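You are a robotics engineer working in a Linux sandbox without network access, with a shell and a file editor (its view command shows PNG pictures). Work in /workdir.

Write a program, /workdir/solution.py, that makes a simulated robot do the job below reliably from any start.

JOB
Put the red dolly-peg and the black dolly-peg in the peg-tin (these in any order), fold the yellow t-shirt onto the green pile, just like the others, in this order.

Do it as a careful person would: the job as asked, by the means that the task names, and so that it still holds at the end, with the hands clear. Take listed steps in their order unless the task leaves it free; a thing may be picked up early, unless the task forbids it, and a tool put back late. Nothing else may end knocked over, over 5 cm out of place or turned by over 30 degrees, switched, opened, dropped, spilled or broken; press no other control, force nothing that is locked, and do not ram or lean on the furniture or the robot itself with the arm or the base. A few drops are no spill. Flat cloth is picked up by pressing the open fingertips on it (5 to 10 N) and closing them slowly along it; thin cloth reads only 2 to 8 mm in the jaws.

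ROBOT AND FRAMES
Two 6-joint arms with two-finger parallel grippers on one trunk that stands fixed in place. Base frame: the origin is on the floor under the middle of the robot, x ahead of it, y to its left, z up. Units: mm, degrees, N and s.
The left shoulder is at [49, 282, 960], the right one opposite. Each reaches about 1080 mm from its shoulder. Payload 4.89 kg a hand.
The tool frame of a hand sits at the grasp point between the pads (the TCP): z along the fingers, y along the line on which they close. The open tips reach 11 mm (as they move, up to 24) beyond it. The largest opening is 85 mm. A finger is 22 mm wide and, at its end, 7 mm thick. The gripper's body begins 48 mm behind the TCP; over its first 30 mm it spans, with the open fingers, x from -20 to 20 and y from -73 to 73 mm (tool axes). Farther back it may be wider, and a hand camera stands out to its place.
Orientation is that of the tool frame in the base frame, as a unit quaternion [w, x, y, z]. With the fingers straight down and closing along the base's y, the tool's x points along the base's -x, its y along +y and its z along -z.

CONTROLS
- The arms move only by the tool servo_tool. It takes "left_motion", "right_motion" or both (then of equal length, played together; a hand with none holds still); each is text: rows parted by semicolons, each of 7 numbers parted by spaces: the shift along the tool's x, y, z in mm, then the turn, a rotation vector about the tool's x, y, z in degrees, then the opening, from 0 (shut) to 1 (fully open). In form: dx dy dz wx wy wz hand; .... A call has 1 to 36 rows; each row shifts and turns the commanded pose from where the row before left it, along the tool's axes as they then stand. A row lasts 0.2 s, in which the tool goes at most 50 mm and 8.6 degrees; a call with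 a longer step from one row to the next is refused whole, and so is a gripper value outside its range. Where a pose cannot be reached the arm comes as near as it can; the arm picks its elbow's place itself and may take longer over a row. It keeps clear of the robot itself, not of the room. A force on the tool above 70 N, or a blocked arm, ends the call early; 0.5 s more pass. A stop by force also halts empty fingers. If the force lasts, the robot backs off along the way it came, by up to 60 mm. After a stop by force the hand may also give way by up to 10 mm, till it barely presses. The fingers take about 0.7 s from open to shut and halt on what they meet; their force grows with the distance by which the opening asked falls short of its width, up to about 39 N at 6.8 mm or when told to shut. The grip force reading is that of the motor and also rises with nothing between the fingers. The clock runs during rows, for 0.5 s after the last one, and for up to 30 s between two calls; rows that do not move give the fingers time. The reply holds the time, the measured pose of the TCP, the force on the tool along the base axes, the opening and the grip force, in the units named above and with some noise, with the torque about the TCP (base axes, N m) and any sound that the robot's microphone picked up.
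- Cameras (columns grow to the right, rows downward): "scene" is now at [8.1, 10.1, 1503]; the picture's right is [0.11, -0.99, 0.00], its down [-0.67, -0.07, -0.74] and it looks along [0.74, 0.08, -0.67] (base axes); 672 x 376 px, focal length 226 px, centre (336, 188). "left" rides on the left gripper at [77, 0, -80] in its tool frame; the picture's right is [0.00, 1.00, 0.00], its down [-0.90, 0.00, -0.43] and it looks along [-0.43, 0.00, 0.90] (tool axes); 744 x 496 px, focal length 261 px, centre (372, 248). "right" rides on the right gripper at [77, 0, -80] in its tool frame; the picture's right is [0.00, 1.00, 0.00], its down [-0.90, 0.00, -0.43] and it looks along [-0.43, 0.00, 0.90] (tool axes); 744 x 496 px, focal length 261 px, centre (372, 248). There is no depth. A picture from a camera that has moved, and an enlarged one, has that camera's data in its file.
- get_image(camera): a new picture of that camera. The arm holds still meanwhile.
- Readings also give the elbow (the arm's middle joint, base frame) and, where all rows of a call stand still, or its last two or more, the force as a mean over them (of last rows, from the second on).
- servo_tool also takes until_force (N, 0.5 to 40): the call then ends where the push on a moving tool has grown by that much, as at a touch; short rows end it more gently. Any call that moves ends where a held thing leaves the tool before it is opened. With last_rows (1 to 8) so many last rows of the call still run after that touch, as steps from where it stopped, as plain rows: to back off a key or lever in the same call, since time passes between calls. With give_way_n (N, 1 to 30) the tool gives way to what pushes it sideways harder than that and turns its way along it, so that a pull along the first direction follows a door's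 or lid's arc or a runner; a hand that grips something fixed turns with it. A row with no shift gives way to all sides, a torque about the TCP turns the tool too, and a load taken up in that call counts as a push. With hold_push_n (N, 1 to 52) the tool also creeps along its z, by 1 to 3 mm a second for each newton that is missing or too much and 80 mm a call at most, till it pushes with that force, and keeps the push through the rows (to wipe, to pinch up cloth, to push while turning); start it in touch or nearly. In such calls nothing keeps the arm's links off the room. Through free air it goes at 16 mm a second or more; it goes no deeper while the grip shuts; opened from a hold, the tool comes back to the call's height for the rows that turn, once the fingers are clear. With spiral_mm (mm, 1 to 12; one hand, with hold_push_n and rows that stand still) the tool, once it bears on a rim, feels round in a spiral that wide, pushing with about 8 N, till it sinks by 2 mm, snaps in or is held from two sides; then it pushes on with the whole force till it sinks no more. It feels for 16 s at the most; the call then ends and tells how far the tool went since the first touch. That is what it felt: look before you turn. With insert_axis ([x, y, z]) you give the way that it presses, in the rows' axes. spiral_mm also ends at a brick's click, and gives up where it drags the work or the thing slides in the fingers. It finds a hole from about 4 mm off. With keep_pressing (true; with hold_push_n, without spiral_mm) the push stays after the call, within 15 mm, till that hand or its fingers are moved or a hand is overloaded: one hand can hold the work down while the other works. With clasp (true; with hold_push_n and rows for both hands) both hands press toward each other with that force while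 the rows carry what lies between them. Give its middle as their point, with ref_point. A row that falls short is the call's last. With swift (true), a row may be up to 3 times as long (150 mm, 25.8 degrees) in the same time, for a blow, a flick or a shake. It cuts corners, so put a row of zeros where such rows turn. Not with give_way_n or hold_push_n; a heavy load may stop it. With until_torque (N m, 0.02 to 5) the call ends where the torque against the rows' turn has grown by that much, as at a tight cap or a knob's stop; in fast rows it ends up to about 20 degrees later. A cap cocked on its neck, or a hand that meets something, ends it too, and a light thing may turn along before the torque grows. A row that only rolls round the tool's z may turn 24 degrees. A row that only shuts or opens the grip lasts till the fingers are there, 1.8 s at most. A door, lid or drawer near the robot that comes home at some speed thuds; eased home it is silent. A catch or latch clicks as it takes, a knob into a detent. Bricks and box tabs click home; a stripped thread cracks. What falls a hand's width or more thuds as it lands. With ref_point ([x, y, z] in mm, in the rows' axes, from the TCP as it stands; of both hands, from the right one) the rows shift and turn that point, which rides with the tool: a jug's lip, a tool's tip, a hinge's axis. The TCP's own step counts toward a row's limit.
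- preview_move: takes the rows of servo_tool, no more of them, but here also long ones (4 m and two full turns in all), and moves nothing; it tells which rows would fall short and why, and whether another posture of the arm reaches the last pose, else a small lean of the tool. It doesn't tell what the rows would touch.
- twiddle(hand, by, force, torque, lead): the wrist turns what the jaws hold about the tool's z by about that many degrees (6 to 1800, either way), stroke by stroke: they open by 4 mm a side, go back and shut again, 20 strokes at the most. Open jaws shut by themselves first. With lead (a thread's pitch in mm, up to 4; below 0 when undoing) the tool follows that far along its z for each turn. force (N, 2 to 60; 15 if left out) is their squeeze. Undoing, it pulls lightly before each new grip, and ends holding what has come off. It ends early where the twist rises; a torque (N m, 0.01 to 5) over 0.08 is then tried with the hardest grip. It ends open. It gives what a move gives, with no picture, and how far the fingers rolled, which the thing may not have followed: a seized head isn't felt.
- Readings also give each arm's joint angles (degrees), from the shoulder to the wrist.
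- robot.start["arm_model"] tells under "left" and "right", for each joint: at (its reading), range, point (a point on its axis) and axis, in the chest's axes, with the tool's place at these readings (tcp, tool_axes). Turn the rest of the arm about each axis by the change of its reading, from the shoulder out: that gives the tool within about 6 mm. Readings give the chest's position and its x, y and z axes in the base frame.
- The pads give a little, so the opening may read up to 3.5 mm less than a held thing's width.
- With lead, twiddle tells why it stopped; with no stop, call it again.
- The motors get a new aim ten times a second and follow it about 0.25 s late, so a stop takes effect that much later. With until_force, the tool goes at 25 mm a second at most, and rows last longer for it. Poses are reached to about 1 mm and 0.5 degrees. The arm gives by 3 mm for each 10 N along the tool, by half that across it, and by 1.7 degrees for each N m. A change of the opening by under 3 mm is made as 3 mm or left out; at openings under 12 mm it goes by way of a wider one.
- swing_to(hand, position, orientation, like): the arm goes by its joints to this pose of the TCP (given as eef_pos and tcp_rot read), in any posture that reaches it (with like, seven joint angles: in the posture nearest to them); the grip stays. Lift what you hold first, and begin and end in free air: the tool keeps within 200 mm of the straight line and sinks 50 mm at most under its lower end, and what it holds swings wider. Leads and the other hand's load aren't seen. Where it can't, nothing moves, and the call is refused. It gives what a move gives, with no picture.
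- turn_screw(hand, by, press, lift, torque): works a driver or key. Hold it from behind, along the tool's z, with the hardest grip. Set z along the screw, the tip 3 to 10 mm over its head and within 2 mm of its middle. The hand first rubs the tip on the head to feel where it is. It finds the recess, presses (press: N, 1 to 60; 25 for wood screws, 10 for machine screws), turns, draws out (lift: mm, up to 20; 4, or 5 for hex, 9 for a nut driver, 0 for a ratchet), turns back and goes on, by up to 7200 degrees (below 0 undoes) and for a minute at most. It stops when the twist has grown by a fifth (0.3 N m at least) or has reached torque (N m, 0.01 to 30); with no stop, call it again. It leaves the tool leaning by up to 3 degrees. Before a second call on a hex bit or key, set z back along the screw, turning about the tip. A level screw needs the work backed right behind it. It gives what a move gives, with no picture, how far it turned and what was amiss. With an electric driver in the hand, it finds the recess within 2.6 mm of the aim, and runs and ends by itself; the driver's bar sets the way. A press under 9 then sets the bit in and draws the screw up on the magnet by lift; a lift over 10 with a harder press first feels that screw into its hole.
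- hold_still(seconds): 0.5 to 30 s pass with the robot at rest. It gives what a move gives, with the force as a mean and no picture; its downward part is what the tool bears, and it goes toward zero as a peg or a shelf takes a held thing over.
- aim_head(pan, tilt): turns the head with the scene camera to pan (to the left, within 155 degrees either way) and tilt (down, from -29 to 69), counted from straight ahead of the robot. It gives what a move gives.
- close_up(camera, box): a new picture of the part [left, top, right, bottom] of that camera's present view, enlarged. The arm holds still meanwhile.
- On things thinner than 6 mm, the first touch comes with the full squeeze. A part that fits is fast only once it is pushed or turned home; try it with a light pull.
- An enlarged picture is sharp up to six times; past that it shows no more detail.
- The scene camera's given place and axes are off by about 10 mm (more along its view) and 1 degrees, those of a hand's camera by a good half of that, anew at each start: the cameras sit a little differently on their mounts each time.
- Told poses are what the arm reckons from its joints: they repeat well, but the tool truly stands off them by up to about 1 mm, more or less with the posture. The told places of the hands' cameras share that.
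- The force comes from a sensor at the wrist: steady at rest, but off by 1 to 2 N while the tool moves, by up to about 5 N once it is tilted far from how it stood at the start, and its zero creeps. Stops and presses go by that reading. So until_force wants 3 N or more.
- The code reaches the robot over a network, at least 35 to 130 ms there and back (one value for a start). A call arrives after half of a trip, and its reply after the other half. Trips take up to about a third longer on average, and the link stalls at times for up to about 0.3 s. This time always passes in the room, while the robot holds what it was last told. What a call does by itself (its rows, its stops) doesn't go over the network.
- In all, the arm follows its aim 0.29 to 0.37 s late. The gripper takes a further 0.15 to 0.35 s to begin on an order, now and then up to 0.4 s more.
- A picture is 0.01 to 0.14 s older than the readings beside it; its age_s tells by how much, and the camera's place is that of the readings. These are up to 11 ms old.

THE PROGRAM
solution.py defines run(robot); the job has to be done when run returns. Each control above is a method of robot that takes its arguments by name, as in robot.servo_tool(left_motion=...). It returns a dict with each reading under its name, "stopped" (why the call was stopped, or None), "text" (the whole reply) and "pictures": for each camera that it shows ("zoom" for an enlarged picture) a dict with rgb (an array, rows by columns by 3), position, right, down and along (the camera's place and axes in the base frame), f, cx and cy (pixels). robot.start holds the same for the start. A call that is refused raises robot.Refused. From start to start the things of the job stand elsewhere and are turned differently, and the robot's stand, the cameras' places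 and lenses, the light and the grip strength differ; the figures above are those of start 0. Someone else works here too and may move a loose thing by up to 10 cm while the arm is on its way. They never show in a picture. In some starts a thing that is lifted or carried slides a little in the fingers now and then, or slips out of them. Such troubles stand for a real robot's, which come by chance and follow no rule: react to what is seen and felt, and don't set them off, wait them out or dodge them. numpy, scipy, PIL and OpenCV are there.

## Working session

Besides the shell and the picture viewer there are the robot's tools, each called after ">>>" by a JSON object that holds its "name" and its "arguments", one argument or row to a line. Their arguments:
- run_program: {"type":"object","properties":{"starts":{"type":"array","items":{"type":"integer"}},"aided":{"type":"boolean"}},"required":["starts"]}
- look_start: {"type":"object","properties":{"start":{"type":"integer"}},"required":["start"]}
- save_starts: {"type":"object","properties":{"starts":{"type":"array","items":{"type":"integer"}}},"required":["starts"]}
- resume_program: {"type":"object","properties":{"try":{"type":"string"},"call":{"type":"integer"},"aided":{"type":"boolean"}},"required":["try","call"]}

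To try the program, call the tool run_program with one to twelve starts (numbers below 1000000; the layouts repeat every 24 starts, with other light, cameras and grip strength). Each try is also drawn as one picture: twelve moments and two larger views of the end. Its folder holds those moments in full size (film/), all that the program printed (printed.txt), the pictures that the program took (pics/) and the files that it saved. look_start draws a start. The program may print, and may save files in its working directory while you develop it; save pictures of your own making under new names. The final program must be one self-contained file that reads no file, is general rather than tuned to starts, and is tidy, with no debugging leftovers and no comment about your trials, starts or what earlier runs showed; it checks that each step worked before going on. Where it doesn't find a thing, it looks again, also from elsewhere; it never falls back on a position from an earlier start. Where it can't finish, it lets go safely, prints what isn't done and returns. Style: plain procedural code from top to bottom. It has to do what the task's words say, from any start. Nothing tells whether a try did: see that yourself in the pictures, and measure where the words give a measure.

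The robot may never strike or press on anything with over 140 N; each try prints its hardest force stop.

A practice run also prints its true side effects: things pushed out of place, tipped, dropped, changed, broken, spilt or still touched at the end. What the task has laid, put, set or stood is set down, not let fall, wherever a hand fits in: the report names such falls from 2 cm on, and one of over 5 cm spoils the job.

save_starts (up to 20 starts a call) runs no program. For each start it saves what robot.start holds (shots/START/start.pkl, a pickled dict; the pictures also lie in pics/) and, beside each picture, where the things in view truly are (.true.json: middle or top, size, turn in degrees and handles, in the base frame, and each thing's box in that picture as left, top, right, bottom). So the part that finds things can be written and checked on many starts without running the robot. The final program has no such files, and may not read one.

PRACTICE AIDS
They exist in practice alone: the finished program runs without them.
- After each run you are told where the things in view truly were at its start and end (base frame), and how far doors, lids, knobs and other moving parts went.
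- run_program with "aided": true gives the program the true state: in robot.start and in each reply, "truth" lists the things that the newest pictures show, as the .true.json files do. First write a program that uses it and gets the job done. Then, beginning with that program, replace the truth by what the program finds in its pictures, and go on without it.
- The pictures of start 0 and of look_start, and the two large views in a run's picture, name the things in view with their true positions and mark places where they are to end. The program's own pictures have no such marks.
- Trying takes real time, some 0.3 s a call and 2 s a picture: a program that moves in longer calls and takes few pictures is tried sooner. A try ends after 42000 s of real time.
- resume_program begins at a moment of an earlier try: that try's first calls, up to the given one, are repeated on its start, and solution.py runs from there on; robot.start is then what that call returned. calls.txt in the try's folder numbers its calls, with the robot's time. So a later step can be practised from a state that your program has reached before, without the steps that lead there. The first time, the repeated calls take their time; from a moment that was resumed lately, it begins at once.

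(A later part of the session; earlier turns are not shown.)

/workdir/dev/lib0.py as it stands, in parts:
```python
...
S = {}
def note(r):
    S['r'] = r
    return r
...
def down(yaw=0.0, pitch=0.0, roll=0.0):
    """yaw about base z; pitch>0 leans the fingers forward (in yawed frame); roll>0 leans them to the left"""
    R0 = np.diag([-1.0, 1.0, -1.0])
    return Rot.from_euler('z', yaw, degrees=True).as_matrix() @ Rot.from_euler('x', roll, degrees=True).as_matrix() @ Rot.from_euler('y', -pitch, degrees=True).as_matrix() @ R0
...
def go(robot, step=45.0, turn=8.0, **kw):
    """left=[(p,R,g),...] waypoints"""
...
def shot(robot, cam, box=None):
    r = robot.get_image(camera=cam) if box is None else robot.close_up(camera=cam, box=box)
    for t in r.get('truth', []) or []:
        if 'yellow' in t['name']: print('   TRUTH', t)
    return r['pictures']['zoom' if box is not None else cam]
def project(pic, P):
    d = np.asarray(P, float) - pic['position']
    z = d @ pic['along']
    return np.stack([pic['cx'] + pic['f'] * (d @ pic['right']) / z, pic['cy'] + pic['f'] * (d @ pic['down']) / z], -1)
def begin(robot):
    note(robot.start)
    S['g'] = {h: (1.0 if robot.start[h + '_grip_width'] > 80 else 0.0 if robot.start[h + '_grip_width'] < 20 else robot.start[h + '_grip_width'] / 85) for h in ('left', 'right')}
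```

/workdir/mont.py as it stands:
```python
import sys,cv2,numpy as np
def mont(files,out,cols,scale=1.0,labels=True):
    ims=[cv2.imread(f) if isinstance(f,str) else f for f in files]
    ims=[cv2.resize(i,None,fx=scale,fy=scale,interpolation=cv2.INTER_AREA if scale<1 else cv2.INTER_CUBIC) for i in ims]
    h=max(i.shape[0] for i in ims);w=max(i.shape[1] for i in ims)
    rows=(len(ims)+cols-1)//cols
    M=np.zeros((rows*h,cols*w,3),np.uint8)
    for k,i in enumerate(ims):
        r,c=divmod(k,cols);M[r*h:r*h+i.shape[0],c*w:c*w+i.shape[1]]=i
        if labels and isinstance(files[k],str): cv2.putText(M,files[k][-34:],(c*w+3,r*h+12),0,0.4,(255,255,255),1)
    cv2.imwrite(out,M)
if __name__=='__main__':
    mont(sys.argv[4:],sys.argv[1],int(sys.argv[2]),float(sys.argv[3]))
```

```bash
cd /workdir; ls runs runs/003_start0 runs/003_start0/pics; cut -c1-260 runs/003_start0/printed.txt | head -75; cat runs/003_start0/calls.txt | cut -c1-150 | head -12
```

```text
runs:
003_start0

runs/003_start0:
calls.txt
film
film.png
pics
printed.txt
solution.py

runs/003_start0/pics:
000_left.json
000_left.png
000_right.json
000_right.png
000_scene.json
000_scene.png
002_scene.json
002_scene.png
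003_zoom.json
003_zoom.png
004_zoom.json
004_zoom.png
006_left.json
006_left.png
007_right.json
007_right.png
[{'name': 'red dolly-peg', 'centre': [729.0, 54.0, 748.0], 'size': [100.0, 16.0, 16.0], 'yaw': 180.0, 'tilt': 0, 'foot_top_z': [740.0, 756.0]}, {'name': 'peg tin', 'top': [1048.0, -340.0, 744.0], 'size': [164.0, 94.0], 'yaw': -94.0}, {'name': 'black dolly-peg'
t=3.1 real 10.4 rows 12 ('left', [649.2, 620.1, 1099.9], [650.0, 620.0, 1100.0], [0.1, -0.4, 0.0], 85.1) ('right', [650.5, -620.9, 1099.9], [650.0, -620.0, 1100.0], [-1.0, -0.3, -0.1], 85.1) 
clock: 3.1
left_eef_pos: [649.2, 620.1, 1099.9]
left_tcp_rot: [0.0, 0.001, 1.0, -0.001]
left_force: [0.1, -0.4, 0.0]
left_torque: [0.06, 0.01, 0.0]
left_grip_width: 85.1
left_finger_force: 0.0
left_joint angles: [-31.2, 16.0, 0.0, 77.9, 93.8, 89.9, -31.3]
left_elbow: [164.0, 475.1, 1369.0]
right_eef_pos: [650.5, -620.9, 1099.9]
right_tcp_rot: [0.0, 0.0, 1.0, 0.002]
right_force: [-1.0, -0.3, -0.1]
right_torque: [0.04, -0.12, -0.01]
right_grip_width: 85.1
right_finger_force: 0.0
right_joint angles: [-31.2, 16.2, 0.0, 77.6, 93.7, 89.9, -31.2]
right_elbow: [165.0, -475.0, 1368.1]
left joints allow a turn about the tool's z of: [140.0, -200.0]
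right joints allow a turn about the tool's z of: [200.0, -140.0]
chest position: [0.1, 0.1, 960.1]
chest axes: [[1.0, 0.0, 0.0001], [0.0, 1.0, 0.0], [-0.0001, 0.0, 1.0]]
head pan, tilt: [6.1, 42.2]
dict_keys(['stopped', 'text', 'clock', 'left_eef_pos', 'left_tcp_rot', 'left_force', 'left_torque', 'left_grip_width', 'left_finger_force', 'left_joint angles', 'left_elbow', 'right_eef_pos', 'right_tcp_rot', 'right_force', 'right_torque', 'right_grip_width', 
   TRUTH {'name': 'yellow harvest t-shirt', 'centre': [835.0, 323.0, 766.0], 'corners': [[903.0, 207.0, 747.0], [900.0, 418.0, 748.0], [739.0, 390.0, 745.0], [747.0, 273.0, 763.0]], 'top_z': 813.0, 'own_corners': [[850.0, 312.0, 741.0], [835.0, 377.0, 741.0], 
pic 1.2116303443908691
   TRUTH {'name': 'yellow harvest t-shirt', 'centre': [835.0, 323.0, 766.0], 'corners': [[903.0, 207.0, 747.0], [900.0, 418.0, 748.0], [739.0, 390.0, 745.0], [747.0, 273.0, 763.0]], 'top_z': 813.0, 'own_corners': [[850.0, 312.0, 741.0], [835.0, 377.0, 741.0], 
   TRUTH {'name': 'yellow harvest t-shirt', 'centre': [835.0, 323.0, 766.0], 'corners': [[903.0, 207.0, 747.0], [900.0, 418.0, 748.0], [739.0, 390.0, 745.0], [747.0, 273.0, 763.0]], 'top_z': 813.0, 'own_corners': [[850.0, 312.0, 741.0], [835.0, 377.0, 741.0], 
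t=5.5 real 8.4 rows 8 ('left', [801.0, 323.3, 999.5], [800.0, 323.0, 1000.0], [-1.4, -0.7, 0.8], 85.1) ('right', [729.7, -361.1, 948.3], [730.0, -362.0, 950.0], [-0.4, 0.7, 0.7], 85.1) 
   TRUTH {'name': 'yellow harvest t-shirt', 'centre': [835.0, 323.0, 766.0], 'corners': [[903.0, 207.0, 747.0], [900.0, 418.0, 748.0], [739.0, 390.0, 745.0], [747.0, 273.0, 763.0]], 'top_z': 813.0, 'own_corners': [[850.0, 312.0, 741.0], [835.0, 377.0, 741.0], 
   TRUTH {'name': 'yellow harvest t-shirt', 'centre': [835.0, 323.0, 766.0], 'corners': [[903.0, 207.0, 747.0], [900.0, 418.0, 748.0], [739.0, 390.0, 745.0], [747.0, 273.0, 763.0]], 'top_z': 813.0, 'own_corners': [[850.0, 312.0, 741.0], [835.0, 377.0, 741.0], 
clock: 8.2
left_eef_pos: [801.0, 323.8, 999.6]
left_tcp_rot: [-0.129, -0.001, 0.992, 0.001]
left_force: [-1.0, -0.3, 0.5]
left_mean force: [-0.97, -0.02, 0.5]
left_torque: [0.03, -0.11, -0.03]
left_grip_width: 85.1
left_finger_force: 0.0
left_joint angles: [-2.7, 46.6, 0.0, 42.4, 74.2, 90.7, -2.5]
left_elbow: [369.0, 428.0, 1252.0]
right_eef_pos: [729.7, -361.5, 948.6]
right_tcp_rot: [-0.129, 0.001, 0.992, -0.001]
right_force: [-0.3, 0.9, 0.8]
right_mean force: [-0.47, 0.76, 1.02]
right_torque: [-0.11, -0.1, 0.01]
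right_grip_width: 85.1
right_finger_force: 0.1
right_joint angles: [-5.9, 35.3, 0.0, 69.3, 89.9, 91.6, -5.6]
right_elbow: [305.1, -438.2, 1307.1]
chest position: [0.1, 0.1, 960.1]
chest axes: [[1.0, 0.0, 0.0], [0.0, 1.0, 0.0], [0.0, 0.0, 1.0]]
head pan, tilt: [6.1, 42.2]
[1048, -340, 800] 0 right hand would fall short: row 1 (row 1: joint 3 at its end (1 is at the shoulder); short by 101.0 mm and 4.0 degrees; no clear posture reaches the last pose from here)
[1048, -340, 800] 20 every row is in reach
[1048, -340, 800] 35 every row is in reach
[1100, -369, 780] 0 right hand would fall short: row 1 (row 1: joint 3 at its end (1 is at the shoulder); short by 168.0 mm and 6.0 degrees; no clear posture reaches the last pose from here)
[1100, -369, 780] 20 right hand would fall short: row 1 (row 1: joint 3 at its end (1 is at the shoulder); short by 63.0 mm and 5.0 degrees; no clear posture reaches the last pose from here)
[1100, -369, 780] 35 every row is in reach
[1110, -560, 780] 0 right hand would fall short: row 1 (row 1: joint 3 at its end (1 is at the shoulder); short by 198.0 mm and 6.0 degrees; no clear posture reaches the last pose from here)
[1110, -560, 780] 20 right hand would fall short: row 1 (row 1: joint 3 at its end (1 is at the shoulder); short by 97.0 mm and 7.0 degrees; no clear posture reaches the last pose from here)
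[1110, -560, 780] 35 right hand would fall short: row 1 (row 1: joint 3 at its end (1 is at the shoulder); short by 20.0 mm and 2.0 degrees; no clear posture reaches the last pose from here)
[1000, 0, 750] 0 right hand would fall short: row 1 (row 1: joint 3 at its end (1 is at the shoulder); short by 162.0 mm and 4.0 degrees; no clear posture reaches the last pose from here)
[1000, 0, 750] 20 right hand would fall short: row 1 (row 1: joint 3 at its end (1 is at the shoulder); short by 55.0 mm and 3.0 degrees; no clear posture reaches the last pose from here)
[1000, 0, 750] 35 every row is in reach
[1050, 0, 750] 0 right hand would fall short: row 1 (row 1: joint 3 at its end (1 is at the shoulder); short by 225.0 mm and 6.0 degrees; no clear posture reaches the last pose from here)
[1050, 0, 750] 20 right hand would fall short: row 1 (row 1: joint 3 at its end (1 is at the shoulder); short by 128.0 mm and 8.0 degrees; no clear posture reaches the last pose from here)
[1050, 0, 750] 35 right hand would fall short: row 1 (row 1: joint 3 at its end (1 is at the shoulder); short by 61.0 mm and 6.0 degrees; no clear posture reaches the last pose from here)
[1100, 0, 750] 0 right hand would fall short: row 1 (row 1: joint 3 at its end (1 is at the shoulder); short by 279.0 mm and 7.0 degrees; no clear posture reaches the last pose from here)
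[1100, 0, 750] 20 right hand would fall short: row 1 (row 1: joint 3 at its end (1 is at the shoulder); short by 198.0 mm and 13.0 degrees; no clear posture reaches the last pose from here)
[1100, 0, 750] 35 right hand would fall short: row 1 (row 1: joint 3 at its end (1 is at the shoulder); short by 129.0 mm and 11.0 degrees; no clear posture reaches the last pose from here)
[1150, -400, 780] 0 right hand would fall short: row 1 (row 1: joint 3 at its end (1 is at the shoulder); short by 228.0 mm and 7.0 degrees; no clear posture reaches the last pose from here)
[1150, -400, 780] 20 right hand would fall short: row 1 (row 1: joint 3 at its end (1 is at the shoulder); short by 142.0 mm and 10.0 degrees; no clear posture reaches the last pose from here)
[1150, -400, 780] 35 right hand would fall short: row 1 (row 1: joint 3 at its end (1 is at the shoulder); short by 67.0 mm and 7.0 degrees; no clear posture reaches the last pose from here)
1 3.1 s servo_tool
2 3.1 s get_image
3 3.2 s close_up
4 3.2 s close_up
5 5.5 s servo_tool
6 5.6 s get_image
7 5.6 s get_image
8 8.2 s hold_still
9 8.3 s preview_move
10 8.3 s preview_move
11 8.4 s preview_move
12 8.4 s preview_move
```

```bash
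cd /workdir; R=runs/003_start0/pics; python3 mont.py v/a.png 2 1 $R/002_scene.png $R/003_zoom.png $R/004_zoom.png $R/006_left.png $R/007_right.png; cat $R/003_zoom.json; python3 -c "
import cv2
print(cv2.imread('$R/003_zoom.png').shape,cv2.imread('$R/004_zoom.png').shape)"
```

```text
{"position": [8.3, 10.1, 1503.0], "right": [0.1068, -0.9943, 0.0], "down": [-0.6675, -0.0717, -0.7411], "along": [0.7369, 0.0792, -0.6714], "f": 630.0, "cx": 269.2, "cy": 189.4, "age_s": 0.065}(376, 672, 3) (376, 672, 3)
```

View /workdir/v/a.png

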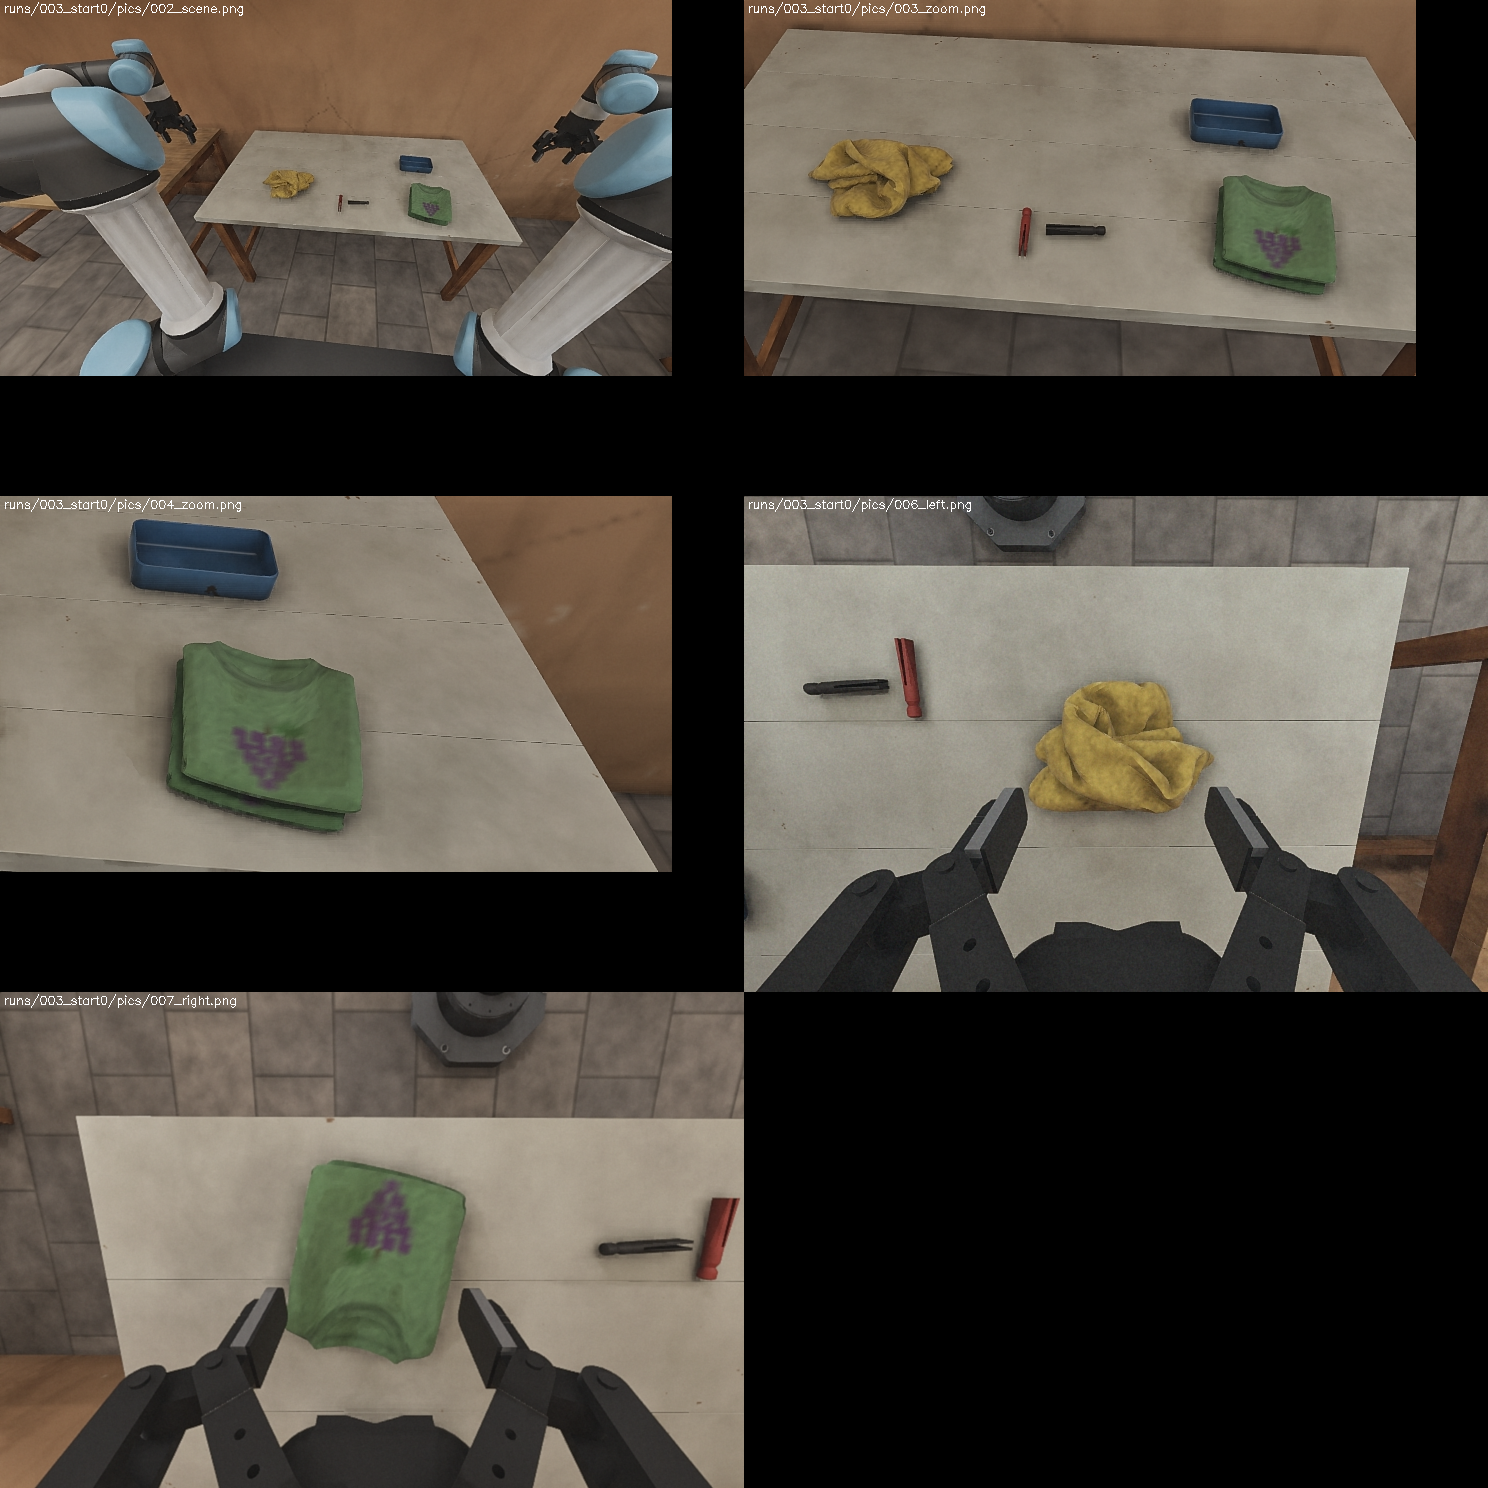

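View /workdir/runs/003_start0/film.png

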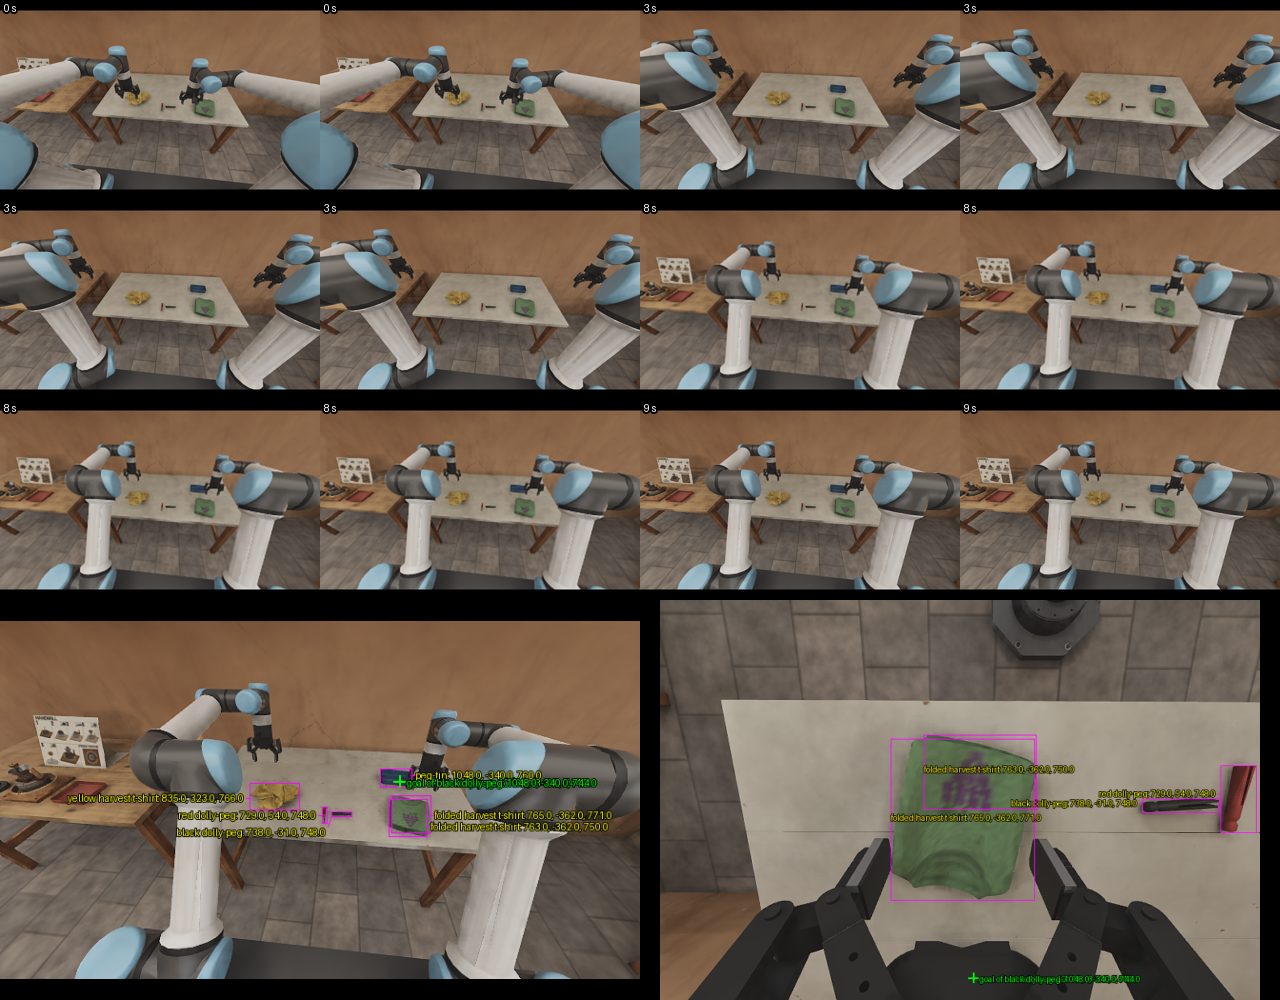

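```bash
cd /workdir; python3 - <<'E'
s=open('dev/lib0.py').read()
s=s.replace("""        if 'yellow' in t['name']: print('   TRUTH', t)""","""        if 'yellow' in t['name']: print('   TRUTH', {k: (np.array(v).astype(int).tolist() if k != 'lies_open' else v) for k, v in t.items() if k in ('centre', 'own_corners', 'lies_open', 'neck', 'top_z')}, [k for k in t if k not in ('name','centre','corners','own_corners', 'lies_open', 'neck', 'top_z')])""")
s+='''
def zoom(robot, pts, cam='scene', pad=8):
    r = S['r']
    if 'base' not in S: S['base'] = robot.get_image(camera='scene')['pictures']['scene']
    uv = project(S['base'], pts)
    lo = uv.min(0) - pad; hi = uv.max(0) + pad
    return shot(robot, cam, [int(max(lo[0], 0)), int(max(lo[1], 0)), int(min(hi[0], 672)), int(min(hi[1], 376))])
def still(robot, n=3, **kw):
    """still(robot, left=[g,...])"""
    args = {h + '_motion': '; '.join('0 0 0 0 0 0 %.3f' % g for g in kw[h]) for h in ('left', 'right') if h in kw}
    hs = [h for h in ('left', 'right') if h in kw]
    for h in hs: S['g'][h] = kw.pop(h)[-1]
    t = time.time()
    r = note(robot.servo_tool(**args, **kw))
    print('t=%.1f real %.1f still' % (r['clock'], time.time() - t), *[(h, r[h + '_eef_pos'], r[h + '_force'], r[h + '_grip_width'], r[h + '_finger_force']) for h in hs], r['stopped'] or '')
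    return r
'''
open('dev/lib0.py','w').write(s)
E
cat > dev/e2.py <<'E'
def run(robot):
    begin(robot)
    go(robot, left=([835, 323, 880], down(0, 0), 0.6), right=([600, -500, 1100], down(0, 0), 1))
    go(robot, left=([835, 323, 785], down(0, 0), 0.6), step=25)
    shot(robot, 'left')
    still(robot, left=[0, 0])
    shot(robot, 'left')
    go(robot, left=[([800, 323, 1000], down(0, 0), 0), ([720, 150, 1250], down(0, 0), 0)], step=40)
    r = note(robot.hold_still(seconds=1)); print(r['left_mean force'], r['left_grip_width'])
    shot(robot, 'scene')
    zoom(robot, [[720, 400, 1300], [720, -100, 700]])
    go(robot, left=([720, 150, 1350], down(90, 0), 0), step=40)
    zoom(robot, [[720, 400, 1400], [720, -100, 700]])
    go(robot, left=([720, 150, 1350], down(0, 0), 0), step=40)
    zoom(robot, [[720, 400, 1400], [720, -100, 700]])
E
cat dev/lib0.py dev/e2.py > solution.py
```

```text
(no output)
```

>>> {"name": "run_program", "arguments": {
  "starts": [0,24],
  "aided": true
}}

```text
start 0: the program ran to its end; ended at 19 s after 14 calls; force stops 0; side effects: pw tee is still touched; picture: runs/004_start0/film.png
truly, at the start (base frame, mm): red dolly-peg middle [729.0, 54.0, 748.0], turned 180.0 degrees; peg tin top [1048.0, -340.0, 744.0], turned -94.0 degrees; black dolly-peg middle [738.0, -31.0, 748.0], turned 94.0 degrees; yellow harvest t-shirt middle [835.0, 323.0, 766.0], its own corners (two of the hem, then the upper outer ends) [[850.0, 312.0, 741.0], [835.0, 377.0, 741.0], [825.0, 418.0, 745.0], [876.0, 233.0, 741.0]], the middle of its top edge [869.0, 433.0, 741.0], 24% lying open; folded harvest t-shirt middle [765.0, -362.0, 771.0], turned -101.0 degrees; folded harvest t-shirt middle [763.0, -362.0, 750.0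], turned -104.0 degrees
truly, at the end (base frame, mm): red dolly-peg middle [729.0, 54.0, 748.0], turned 180.0 degrees; peg tin top [1048.0, -340.0, 744.0], turned -94.0 degrees; black dolly-peg middle [738.0, -31.0, 748.0], turned 94.0 degrees; yellow harvest t-shirt middle [726.0, 149.0, 1154.0], its own corners (two of the hem, then the upper outer ends) [[724.0, 132.0, 1002.0], [719.0, 167.0, 1000.0], [732.0, 182.0, 1073.0], [767.0, 95.0, 1119.0]], the middle of its top edge [729.0, 223.0, 1134.0], 14% lying open; folded harvest t-shirt middle [765.0, -362.0, 771.0], turned -101.0 degrees; folded harvest t-shirt middle [763.0, -362.0, 750.0], turned -104.0 degrees
t=3.3 real 10.3 rows 9 ('left', [834.5, 324.2, 880.7], [835.0, 323.0, 880.0], [-0.4, 0.1, 0.1], 50.7) ('right', [600.3, -499.7, 1100.5], [600.0, -500.0, 1100.0], [-0.2, 0.2, 0.1], 85.1) 
t=4.8 real 22.2 rows 4 ('left', [834.6, 322.4, 786.1], [835.0, 323.0, 785.0], [-1.1, -0.2, 2.4], 51.2) 
   TRUTH {'centre': [836, 322, 758], 'top_z': 798, 'own_corners': [[853, 313, 741], [835, 377, 741], [824, 417, 745], [876, 233, 741]], 'lies_open': 0.25, 'neck': [868, 435, 742]} []
t=10.7 real 206.0 still ('left', [834.6, 322.6, 785.6], [-0.6, -0.3, 2.8], 6.4, 12.4) 
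   TRUTH {'centre': [836, 322, 758], 'top_z': 799, 'own_corners': [[854, 313, 741], [835, 377, 741], [824, 415, 747], [876, 233, 741]], 'lies_open': 0.24, 'neck': [868, 434, 742]} []
t=15.2 real 101.6 rows 14 ('left', [720.3, 150.5, 1247.7], [720.0, 150.0, 1250.0], [-0.1, 0.1, 0.7], 6.4) 
[-0.06, 0.15, 0.83] 6.4
   TRUTH {'centre': [728, 145, 1125], 'top_z': 1244, 'own_corners': [[721, 129, 972], [728, 164, 970], [745, 174, 1043], [749, 79, 1091]], 'lies_open': 0.14, 'neck': [760, 215, 1105]} []
   TRUTH {'centre': [728, 145, 1125], 'top_z': 1244, 'own_corners': [[719, 128, 972], [727, 163, 970], [744, 174, 1043], [748, 78, 1091]], 'lies_open': 0.14, 'neck': [760, 214, 1105]} []
t=18.4 real 33.7 rows 12 ('left', [718.5, 151.1, 1276.3], [720.0, 150.0, 1350.0], [-0.6, -0.1, -0.8], 5.9) 
   TRUTH {'centre': [727, 149, 1153], 'top_z': 1273, 'own_corners': [[724, 133, 1000], [718, 167, 998], [731, 184, 1071], [770, 97, 1118]], 'lies_open': 0.14, 'neck': [729, 225, 1133]} []
t=19.4 real 20.2 rows 4 ('left', [717.6, 150.8, 1278.0], [720.0, 150.0, 1350.0], [-0.6, -0.2, 0.2], 5.9) 
   TRUTH {'centre': [726, 149, 1154], 'top_z': 1275, 'own_corners': [[724, 132, 1002], [719, 167, 1000], [732, 181, 1073], [767, 95, 1119]], 'lies_open': 0.14, 'neck': [729, 222, 1134]} []

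start 24: the program ran to its end; ended at 20 s after 14 calls; force stops 0; side effects: pw tee is still touched; picture: runs/004_start24/film.png
truly, at the start (base frame, mm): red dolly-peg middle [729.0, 54.0, 748.0], turned 180.0 degrees; peg tin top [1048.0, -340.0, 744.0], turned -94.0 degrees; black dolly-peg middle [738.0, -31.0, 748.0], turned 94.0 degrees; yellow harvest t-shirt middle [835.0, 323.0, 766.0], its own corners (two of the hem, then the upper outer ends) [[850.0, 312.0, 741.0], [835.0, 377.0, 741.0], [825.0, 418.0, 745.0], [876.0, 233.0, 741.0]], the middle of its top edge [869.0, 433.0, 741.0], 24% lying open; folded harvest t-shirt middle [765.0, -362.0, 771.0], turned -101.0 degrees; folded harvest t-shirt middle [763.0, -362.0, 750.0], turned -104.0 degrees
truly, at the end (base frame, mm): red dolly-peg middle [729.0, 54.0, 748.0], turned 180.0 degrees; peg tin top [1048.0, -340.0, 744.0], turned -94.0 degrees; black dolly-peg middle [738.0, -31.0, 748.0], turned 94.0 degrees; yellow harvest t-shirt middle [730.0, 150.0, 1153.0], its own corners (two of the hem, then the upper outer ends) [[716.0, 145.0, 997.0], [723.0, 166.0, 1003.0], [737.0, 183.0, 1078.0], [765.0, 114.0, 1113.0]], the middle of its top edge [725.0, 230.0, 1137.0], 13% lying open; folded harvest t-shirt middle [765.0, -362.0, 771.0], turned -101.0 degrees; folded harvest t-shirt middle [763.0, -362.0, 750.0], turned -104.0 degrees
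t=3.3 real 9.8 rows 8 ('left', [834.6, 323.0, 879.8], [835.0, 323.0, 880.0], [-0.3, 0.9, -0.1], 51.5) ('right', [599.8, -500.0, 1099.7], [600.0, -500.0, 1100.0], [0.3, 0.2, 0.1], 85.2) 
t=4.9 real 28.0 rows 4 ('left', [834.9, 323.9, 786.5], [835.0, 323.0, 785.0], [-0.1, 0.3, 2.1], 51.5) 
   TRUTH {'centre': [836, 323, 758], 'top_z': 798, 'own_corners': [[853, 313, 741], [835, 377, 741], [825, 417, 745], [876, 233, 741]], 'lies_open': 0.24, 'neck': [868, 435, 741]} []
t=10.9 real 203.8 still ('left', [834.8, 323.9, 786.2], [-0.3, 0.6, 2.8], 6.8, 10.1) 
   TRUTH {'centre': [836, 323, 758], 'top_z': 798, 'own_corners': [[854, 313, 741], [835, 377, 741], [823, 415, 747], [876, 233, 741]], 'lies_open': 0.24, 'neck': [868, 435, 742]} []
t=15.6 real 104.4 rows 14 ('left', [719.6, 150.8, 1247.6], [720.0, 150.0, 1250.0], [-0.1, 0.5, -0.1], 6.8) 
[-0.35, 0.51, -0.26] 6.8
   TRUTH {'centre': [730, 146, 1123], 'top_z': 1242, 'own_corners': [[715, 150, 967], [731, 166, 972], [750, 174, 1048], [746, 99, 1082]], 'lies_open': 0.14, 'neck': [762, 221, 1108]} []
   TRUTH {'centre': [730, 145, 1124], 'top_z': 1242, 'own_corners': [[715, 146, 967], [731, 162, 972], [751, 172, 1048], [747, 98, 1083]], 'lies_open': 0.14, 'neck': [762, 221, 1108]} []
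t=18.8 real 30.8 rows 12 ('left', [718.4, 151.0, 1276.3], [720.0, 150.0, 1350.0], [-0.1, 0.2, -0.8], 6.8) 
   TRUTH {'centre': [730, 150, 1151], 'top_z': 1270, 'own_corners': [[714, 146, 995], [722, 166, 1000], [737, 182, 1075], [764, 112, 1110]], 'lies_open': 0.13, 'neck': [726, 230, 1134]} []
t=19.8 real 18.9 rows 4 ('left', [717.8, 151.0, 1278.6], [720.0, 150.0, 1350.0], [0.2, 0.2, -0.4], 6.8) 
   TRUTH {'centre': [730, 150, 1153], 'top_z': 1273, 'own_corners': [[715, 145, 997], [723, 166, 1003], [736, 183, 1078], [765, 114, 1112]], 'lies_open': 0.13, 'neck': [725, 230, 1137]} []
```

```bash
cd /workdir; ls runs; for d in $(ls -d runs/* | tail -2); do cut -c1-260 $d/printed.txt; ls $d/pics/*.png; done
```

```text
003_start0
004_start0
004_start24
t=3.3 real 10.3 rows 9 ('left', [834.5, 324.2, 880.7], [835.0, 323.0, 880.0], [-0.4, 0.1, 0.1], 50.7) ('right', [600.3, -499.7, 1100.5], [600.0, -500.0, 1100.0], [-0.2, 0.2, 0.1], 85.1) 
t=4.8 real 22.2 rows 4 ('left', [834.6, 322.4, 786.1], [835.0, 323.0, 785.0], [-1.1, -0.2, 2.4], 51.2) 
   TRUTH {'centre': [836, 322, 758], 'top_z': 798, 'own_corners': [[853, 313, 741], [835, 377, 741], [824, 417, 745], [876, 233, 741]], 'lies_open': 0.25, 'neck': [868, 435, 742]} []
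t=10.7 real 206.0 still ('left', [834.6, 322.6, 785.6], [-0.6, -0.3, 2.8], 6.4, 12.4) 
   TRUTH {'centre': [836, 322, 758], 'top_z': 799, 'own_corners': [[854, 313, 741], [835, 377, 741], [824, 415, 747], [876, 233, 741]], 'lies_open': 0.24, 'neck': [868, 434, 742]} []
t=15.2 real 101.6 rows 14 ('left', [720.3, 150.5, 1247.7], [720.0, 150.0, 1250.0], [-0.1, 0.1, 0.7], 6.4) 
[-0.06, 0.15, 0.83] 6.4
   TRUTH {'centre': [728, 145, 1125], 'top_z': 1244, 'own_corners': [[721, 129, 972], [728, 164, 970], [745, 174, 1043], [749, 79, 1091]], 'lies_open': 0.14, 'neck': [760, 215, 1105]} []
   TRUTH {'centre': [728, 145, 1125], 'top_z': 1244, 'own_corners': [[719, 128, 972], [727, 163, 970], [744, 174, 1043], [748, 78, 1091]], 'lies_open': 0.14, 'neck': [760, 214, 1105]} []
t=18.4 real 33.7 rows 12 ('left', [718.5, 151.1, 1276.3], [720.0, 150.0, 1350.0], [-0.6, -0.1, -0.8], 5.9) 
   TRUTH {'centre': [727, 149, 1153], 'top_z': 1273, 'own_corners': [[724, 133, 1000], [718, 167, 998], [731, 184, 1071], [770, 97, 1118]], 'lies_open': 0.14, 'neck': [729, 225, 1133]} []
t=19.4 real 20.2 rows 4 ('left', [717.6, 150.8, 1278.0], [720.0, 150.0, 1350.0], [-0.6, -0.2, 0.2], 5.9) 
   TRUTH {'centre': [726, 149, 1154], 'top_z': 1275, 'own_corners': [[724, 132, 1002], [719, 167, 1000], [732, 181, 1073], [767, 95, 1119]], 'lies_open': 0.14, 'neck': [729, 222, 1134]} []
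runs/004_start0/pics/000_left.png
runs/004_start0/pics/000_right.png
runs/004_start0/pics/000_scene.png
runs/004_start0/pics/003_left.png
runs/004_start0/pics/006_left.png
runs/004_start0/pics/010_scene.png
runs/004_start0/pics/011_scene.png
runs/004_start0/pics/012_zoom.png
runs/004_start0/pics/014_zoom.png
runs/004_start0/pics/016_zoom.png
t=3.3 real 9.8 rows 8 ('left', [834.6, 323.0, 879.8], [835.0, 323.0, 880.0], [-0.3, 0.9, -0.1], 51.5) ('right', [599.8, -500.0, 1099.7], [600.0, -500.0, 1100.0], [0.3, 0.2, 0.1], 85.2) 
t=4.9 real 28.0 rows 4 ('left', [834.9, 323.9, 786.5], [835.0, 323.0, 785.0], [-0.1, 0.3, 2.1], 51.5) 
   TRUTH {'centre': [836, 323, 758], 'top_z': 798, 'own_corners': [[853, 313, 741], [835, 377, 741], [825, 417, 745], [876, 233, 741]], 'lies_open': 0.24, 'neck': [868, 435, 741]} []
t=10.9 real 203.8 still ('left', [834.8, 323.9, 786.2], [-0.3, 0.6, 2.8], 6.8, 10.1) 
   TRUTH {'centre': [836, 323, 758], 'top_z': 798, 'own_corners': [[854, 313, 741], [835, 377, 741], [823, 415, 747], [876, 233, 741]], 'lies_open': 0.24, 'neck': [868, 435, 742]} []
t=15.6 real 104.4 rows 14 ('left', [719.6, 150.8, 1247.6], [720.0, 150.0, 1250.0], [-0.1, 0.5, -0.1], 6.8) 
[-0.35, 0.51, -0.26] 6.8
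   TRUTH {'centre': [730, 146, 1123], 'top_z': 1242, 'own_corners': [[715, 150, 967], [731, 166, 972], [750, 174, 1048], [746, 99, 1082]], 'lies_open': 0.14, 'neck': [762, 221, 1108]} []
   TRUTH {'centre': [730, 145, 1124], 'top_z': 1242, 'own_corners': [[715, 146, 967], [731, 162, 972], [751, 172, 1048], [747, 98, 1083]], 'lies_open': 0.14, 'neck': [762, 221, 1108]} []
t=18.8 real 30.8 rows 12 ('left', [718.4, 151.0, 1276.3], [720.0, 150.0, 1350.0], [-0.1, 0.2, -0.8], 6.8) 
   TRUTH {'centre': [730, 150, 1151], 'top_z': 1270, 'own_corners': [[714, 146, 995], [722, 166, 1000], [737, 182, 1075], [764, 112, 1110]], 'lies_open': 0.13, 'neck': [726, 230, 1134]} []
t=19.8 real 18.9 rows 4 ('left', [717.8, 151.0, 1278.6], [720.0, 150.0, 1350.0], [0.2, 0.2, -0.4], 6.8) 
   TRUTH {'centre': [730, 150, 1153], 'top_z': 1273, 'own_corners': [[715, 145, 997], [723, 166, 1003], [736, 183, 1078], [765, 114, 1112]], 'lies_open': 0.13, 'neck': [725, 230, 1137]} []
runs/004_start24/pics/000_left.png
runs/004_start24/pics/000_right.png
runs/004_start24/pics/000_scene.png
runs/004_start24/pics/003_left.png
runs/004_start24/pics/006_left.png
runs/004_start24/pics/010_scene.png
runs/004_start24/pics/011_scene.png
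runs/004_start24/pics/012_zoom.png
runs/004_start24/pics/014_zoom.png
runs/004_start24/pics/016_zoom.png
```

```bash
cd /workdir; R=runs/004_start0/pics; python3 mont.py v/a.png 3 0.9 $R/003_left.png $R/006_left.png $R/011_scene.png $R/012_zoom.png $R/014_zoom.png $R/016_zoom.png; cat runs/004_start0/calls.txt; python3 -c "import mujoco; print(mujoco.__version__)"
```

```text
1 3.3 s servo_tool
2 4.8 s servo_tool
3 4.9 s get_image
4 10.7 s servo_tool
5 10.9 s get_image
6 15.2 s servo_tool
7 16.8 s hold_still
8 16.9 s get_image
9 16.9 s get_image
10 17.0 s close_up
11 18.4 s servo_tool
12 18.5 s close_up
13 19.4 s servo_tool
14 19.4 s close_up
3.10.0
```

View /workdir/v/a.png

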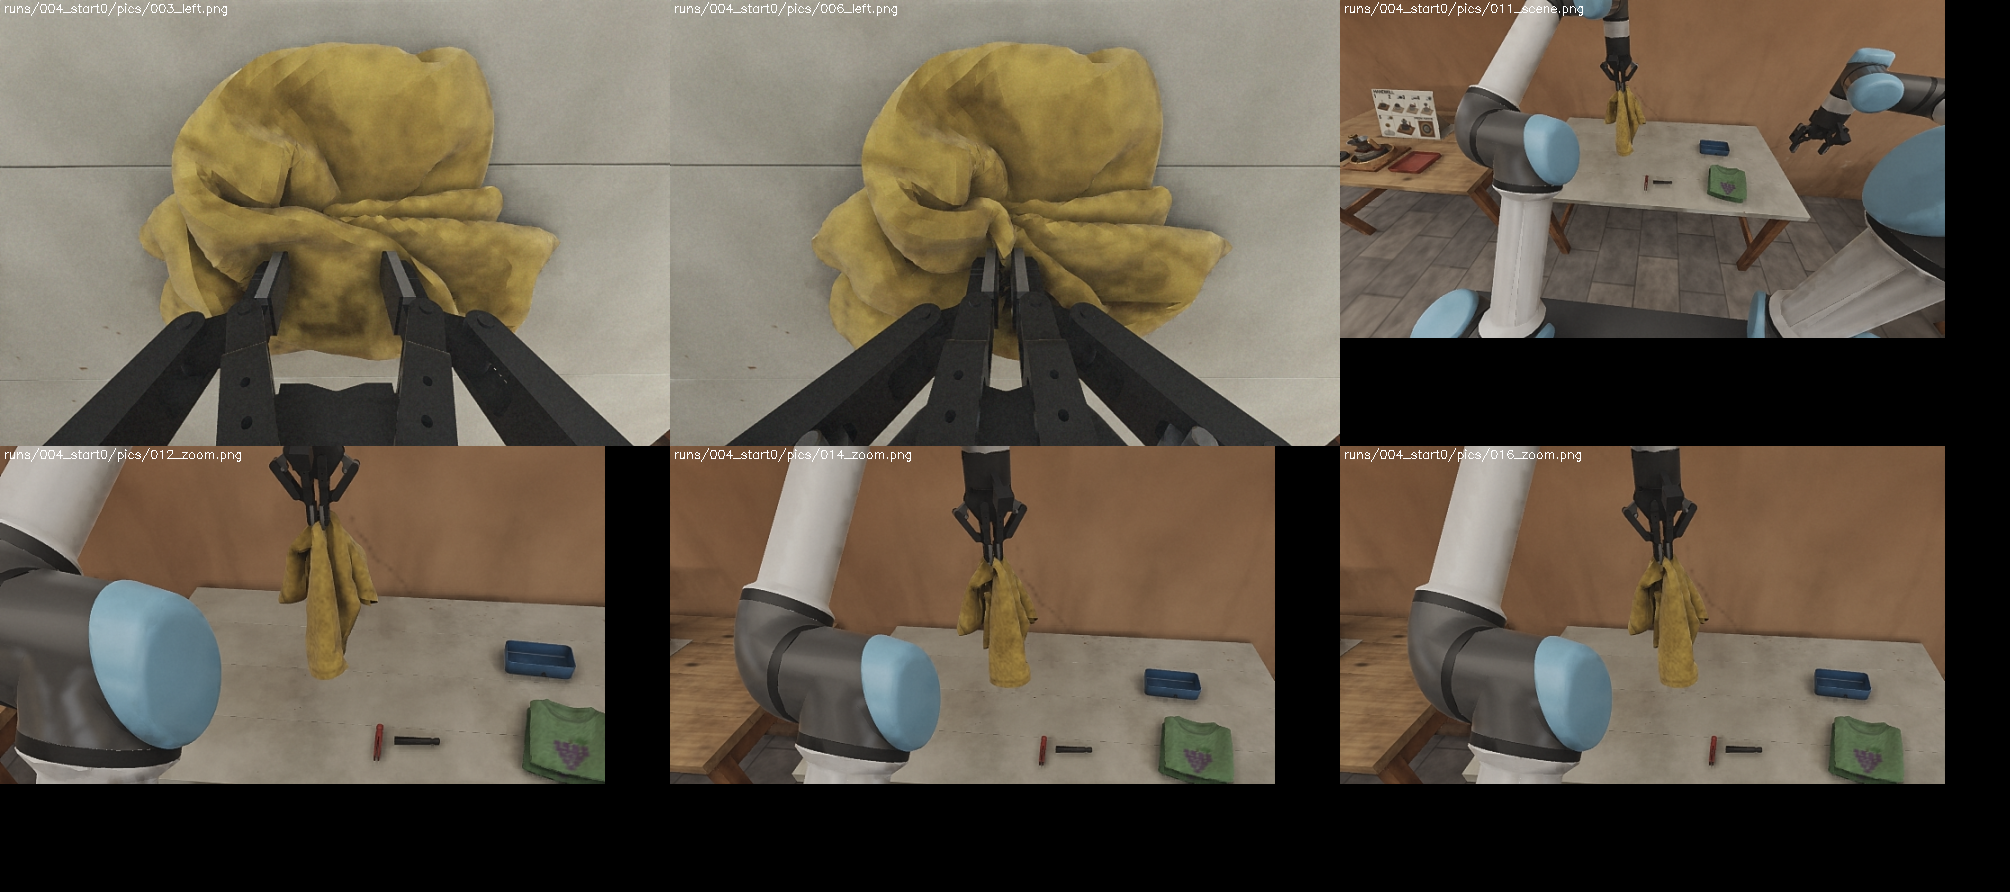

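```bash
cd /workdir; cat > dev/col.py <<'E'
import json,pickle,numpy as np,cv2,sys
sys.path.insert(0,'.')
def project(pic, P):
    d = np.asarray(P, float) - pic['position']
    z = d @ pic['along']
    return np.stack([pic['cx'] + pic['f'] * (d @ pic['right']) / z, pic['cy'] + pic['f'] * (d @ pic['down']) / z], -1)
def top(pic,x0,x1,y0,y1,z,res):
    xs=np.arange(x1,x0,-res);ys=np.arange(y1,y0,-res)
    X,Y=np.meshgrid(xs,ys,indexing='ij')
    uv=project(pic,np.stack([X,Y,np.full_like(X,z)],-1)).astype(np.float32)
    return cv2.remap(pic['rgb'],uv[...,0],uv[...,1],cv2.INTER_LINEAR)
ims=[]
for i in range(24):
    s=pickle.load(open(f'shots/{i}/start.pkl','rb'))
    t=top(s['pictures']['scene'],450.,1450.,-1000.,1000.,740,4.)
    t=np.ascontiguousarray(t[...,::-1])
    for x in (600,1000,1400): cv2.line(t,(0,(1450-x)//4),(10,(1450-x)//4),(255,255,255))
    cv2.line(t,(250,235),(250,250),(255,255,255)); cv2.putText(t,str(i),(5,20),0,.6,(255,255,255))
    ims.append(t)
from mont import mont
mont(ims,'v/a.png',4)
E
python3 dev/col.py
```

```text
(no output)
```

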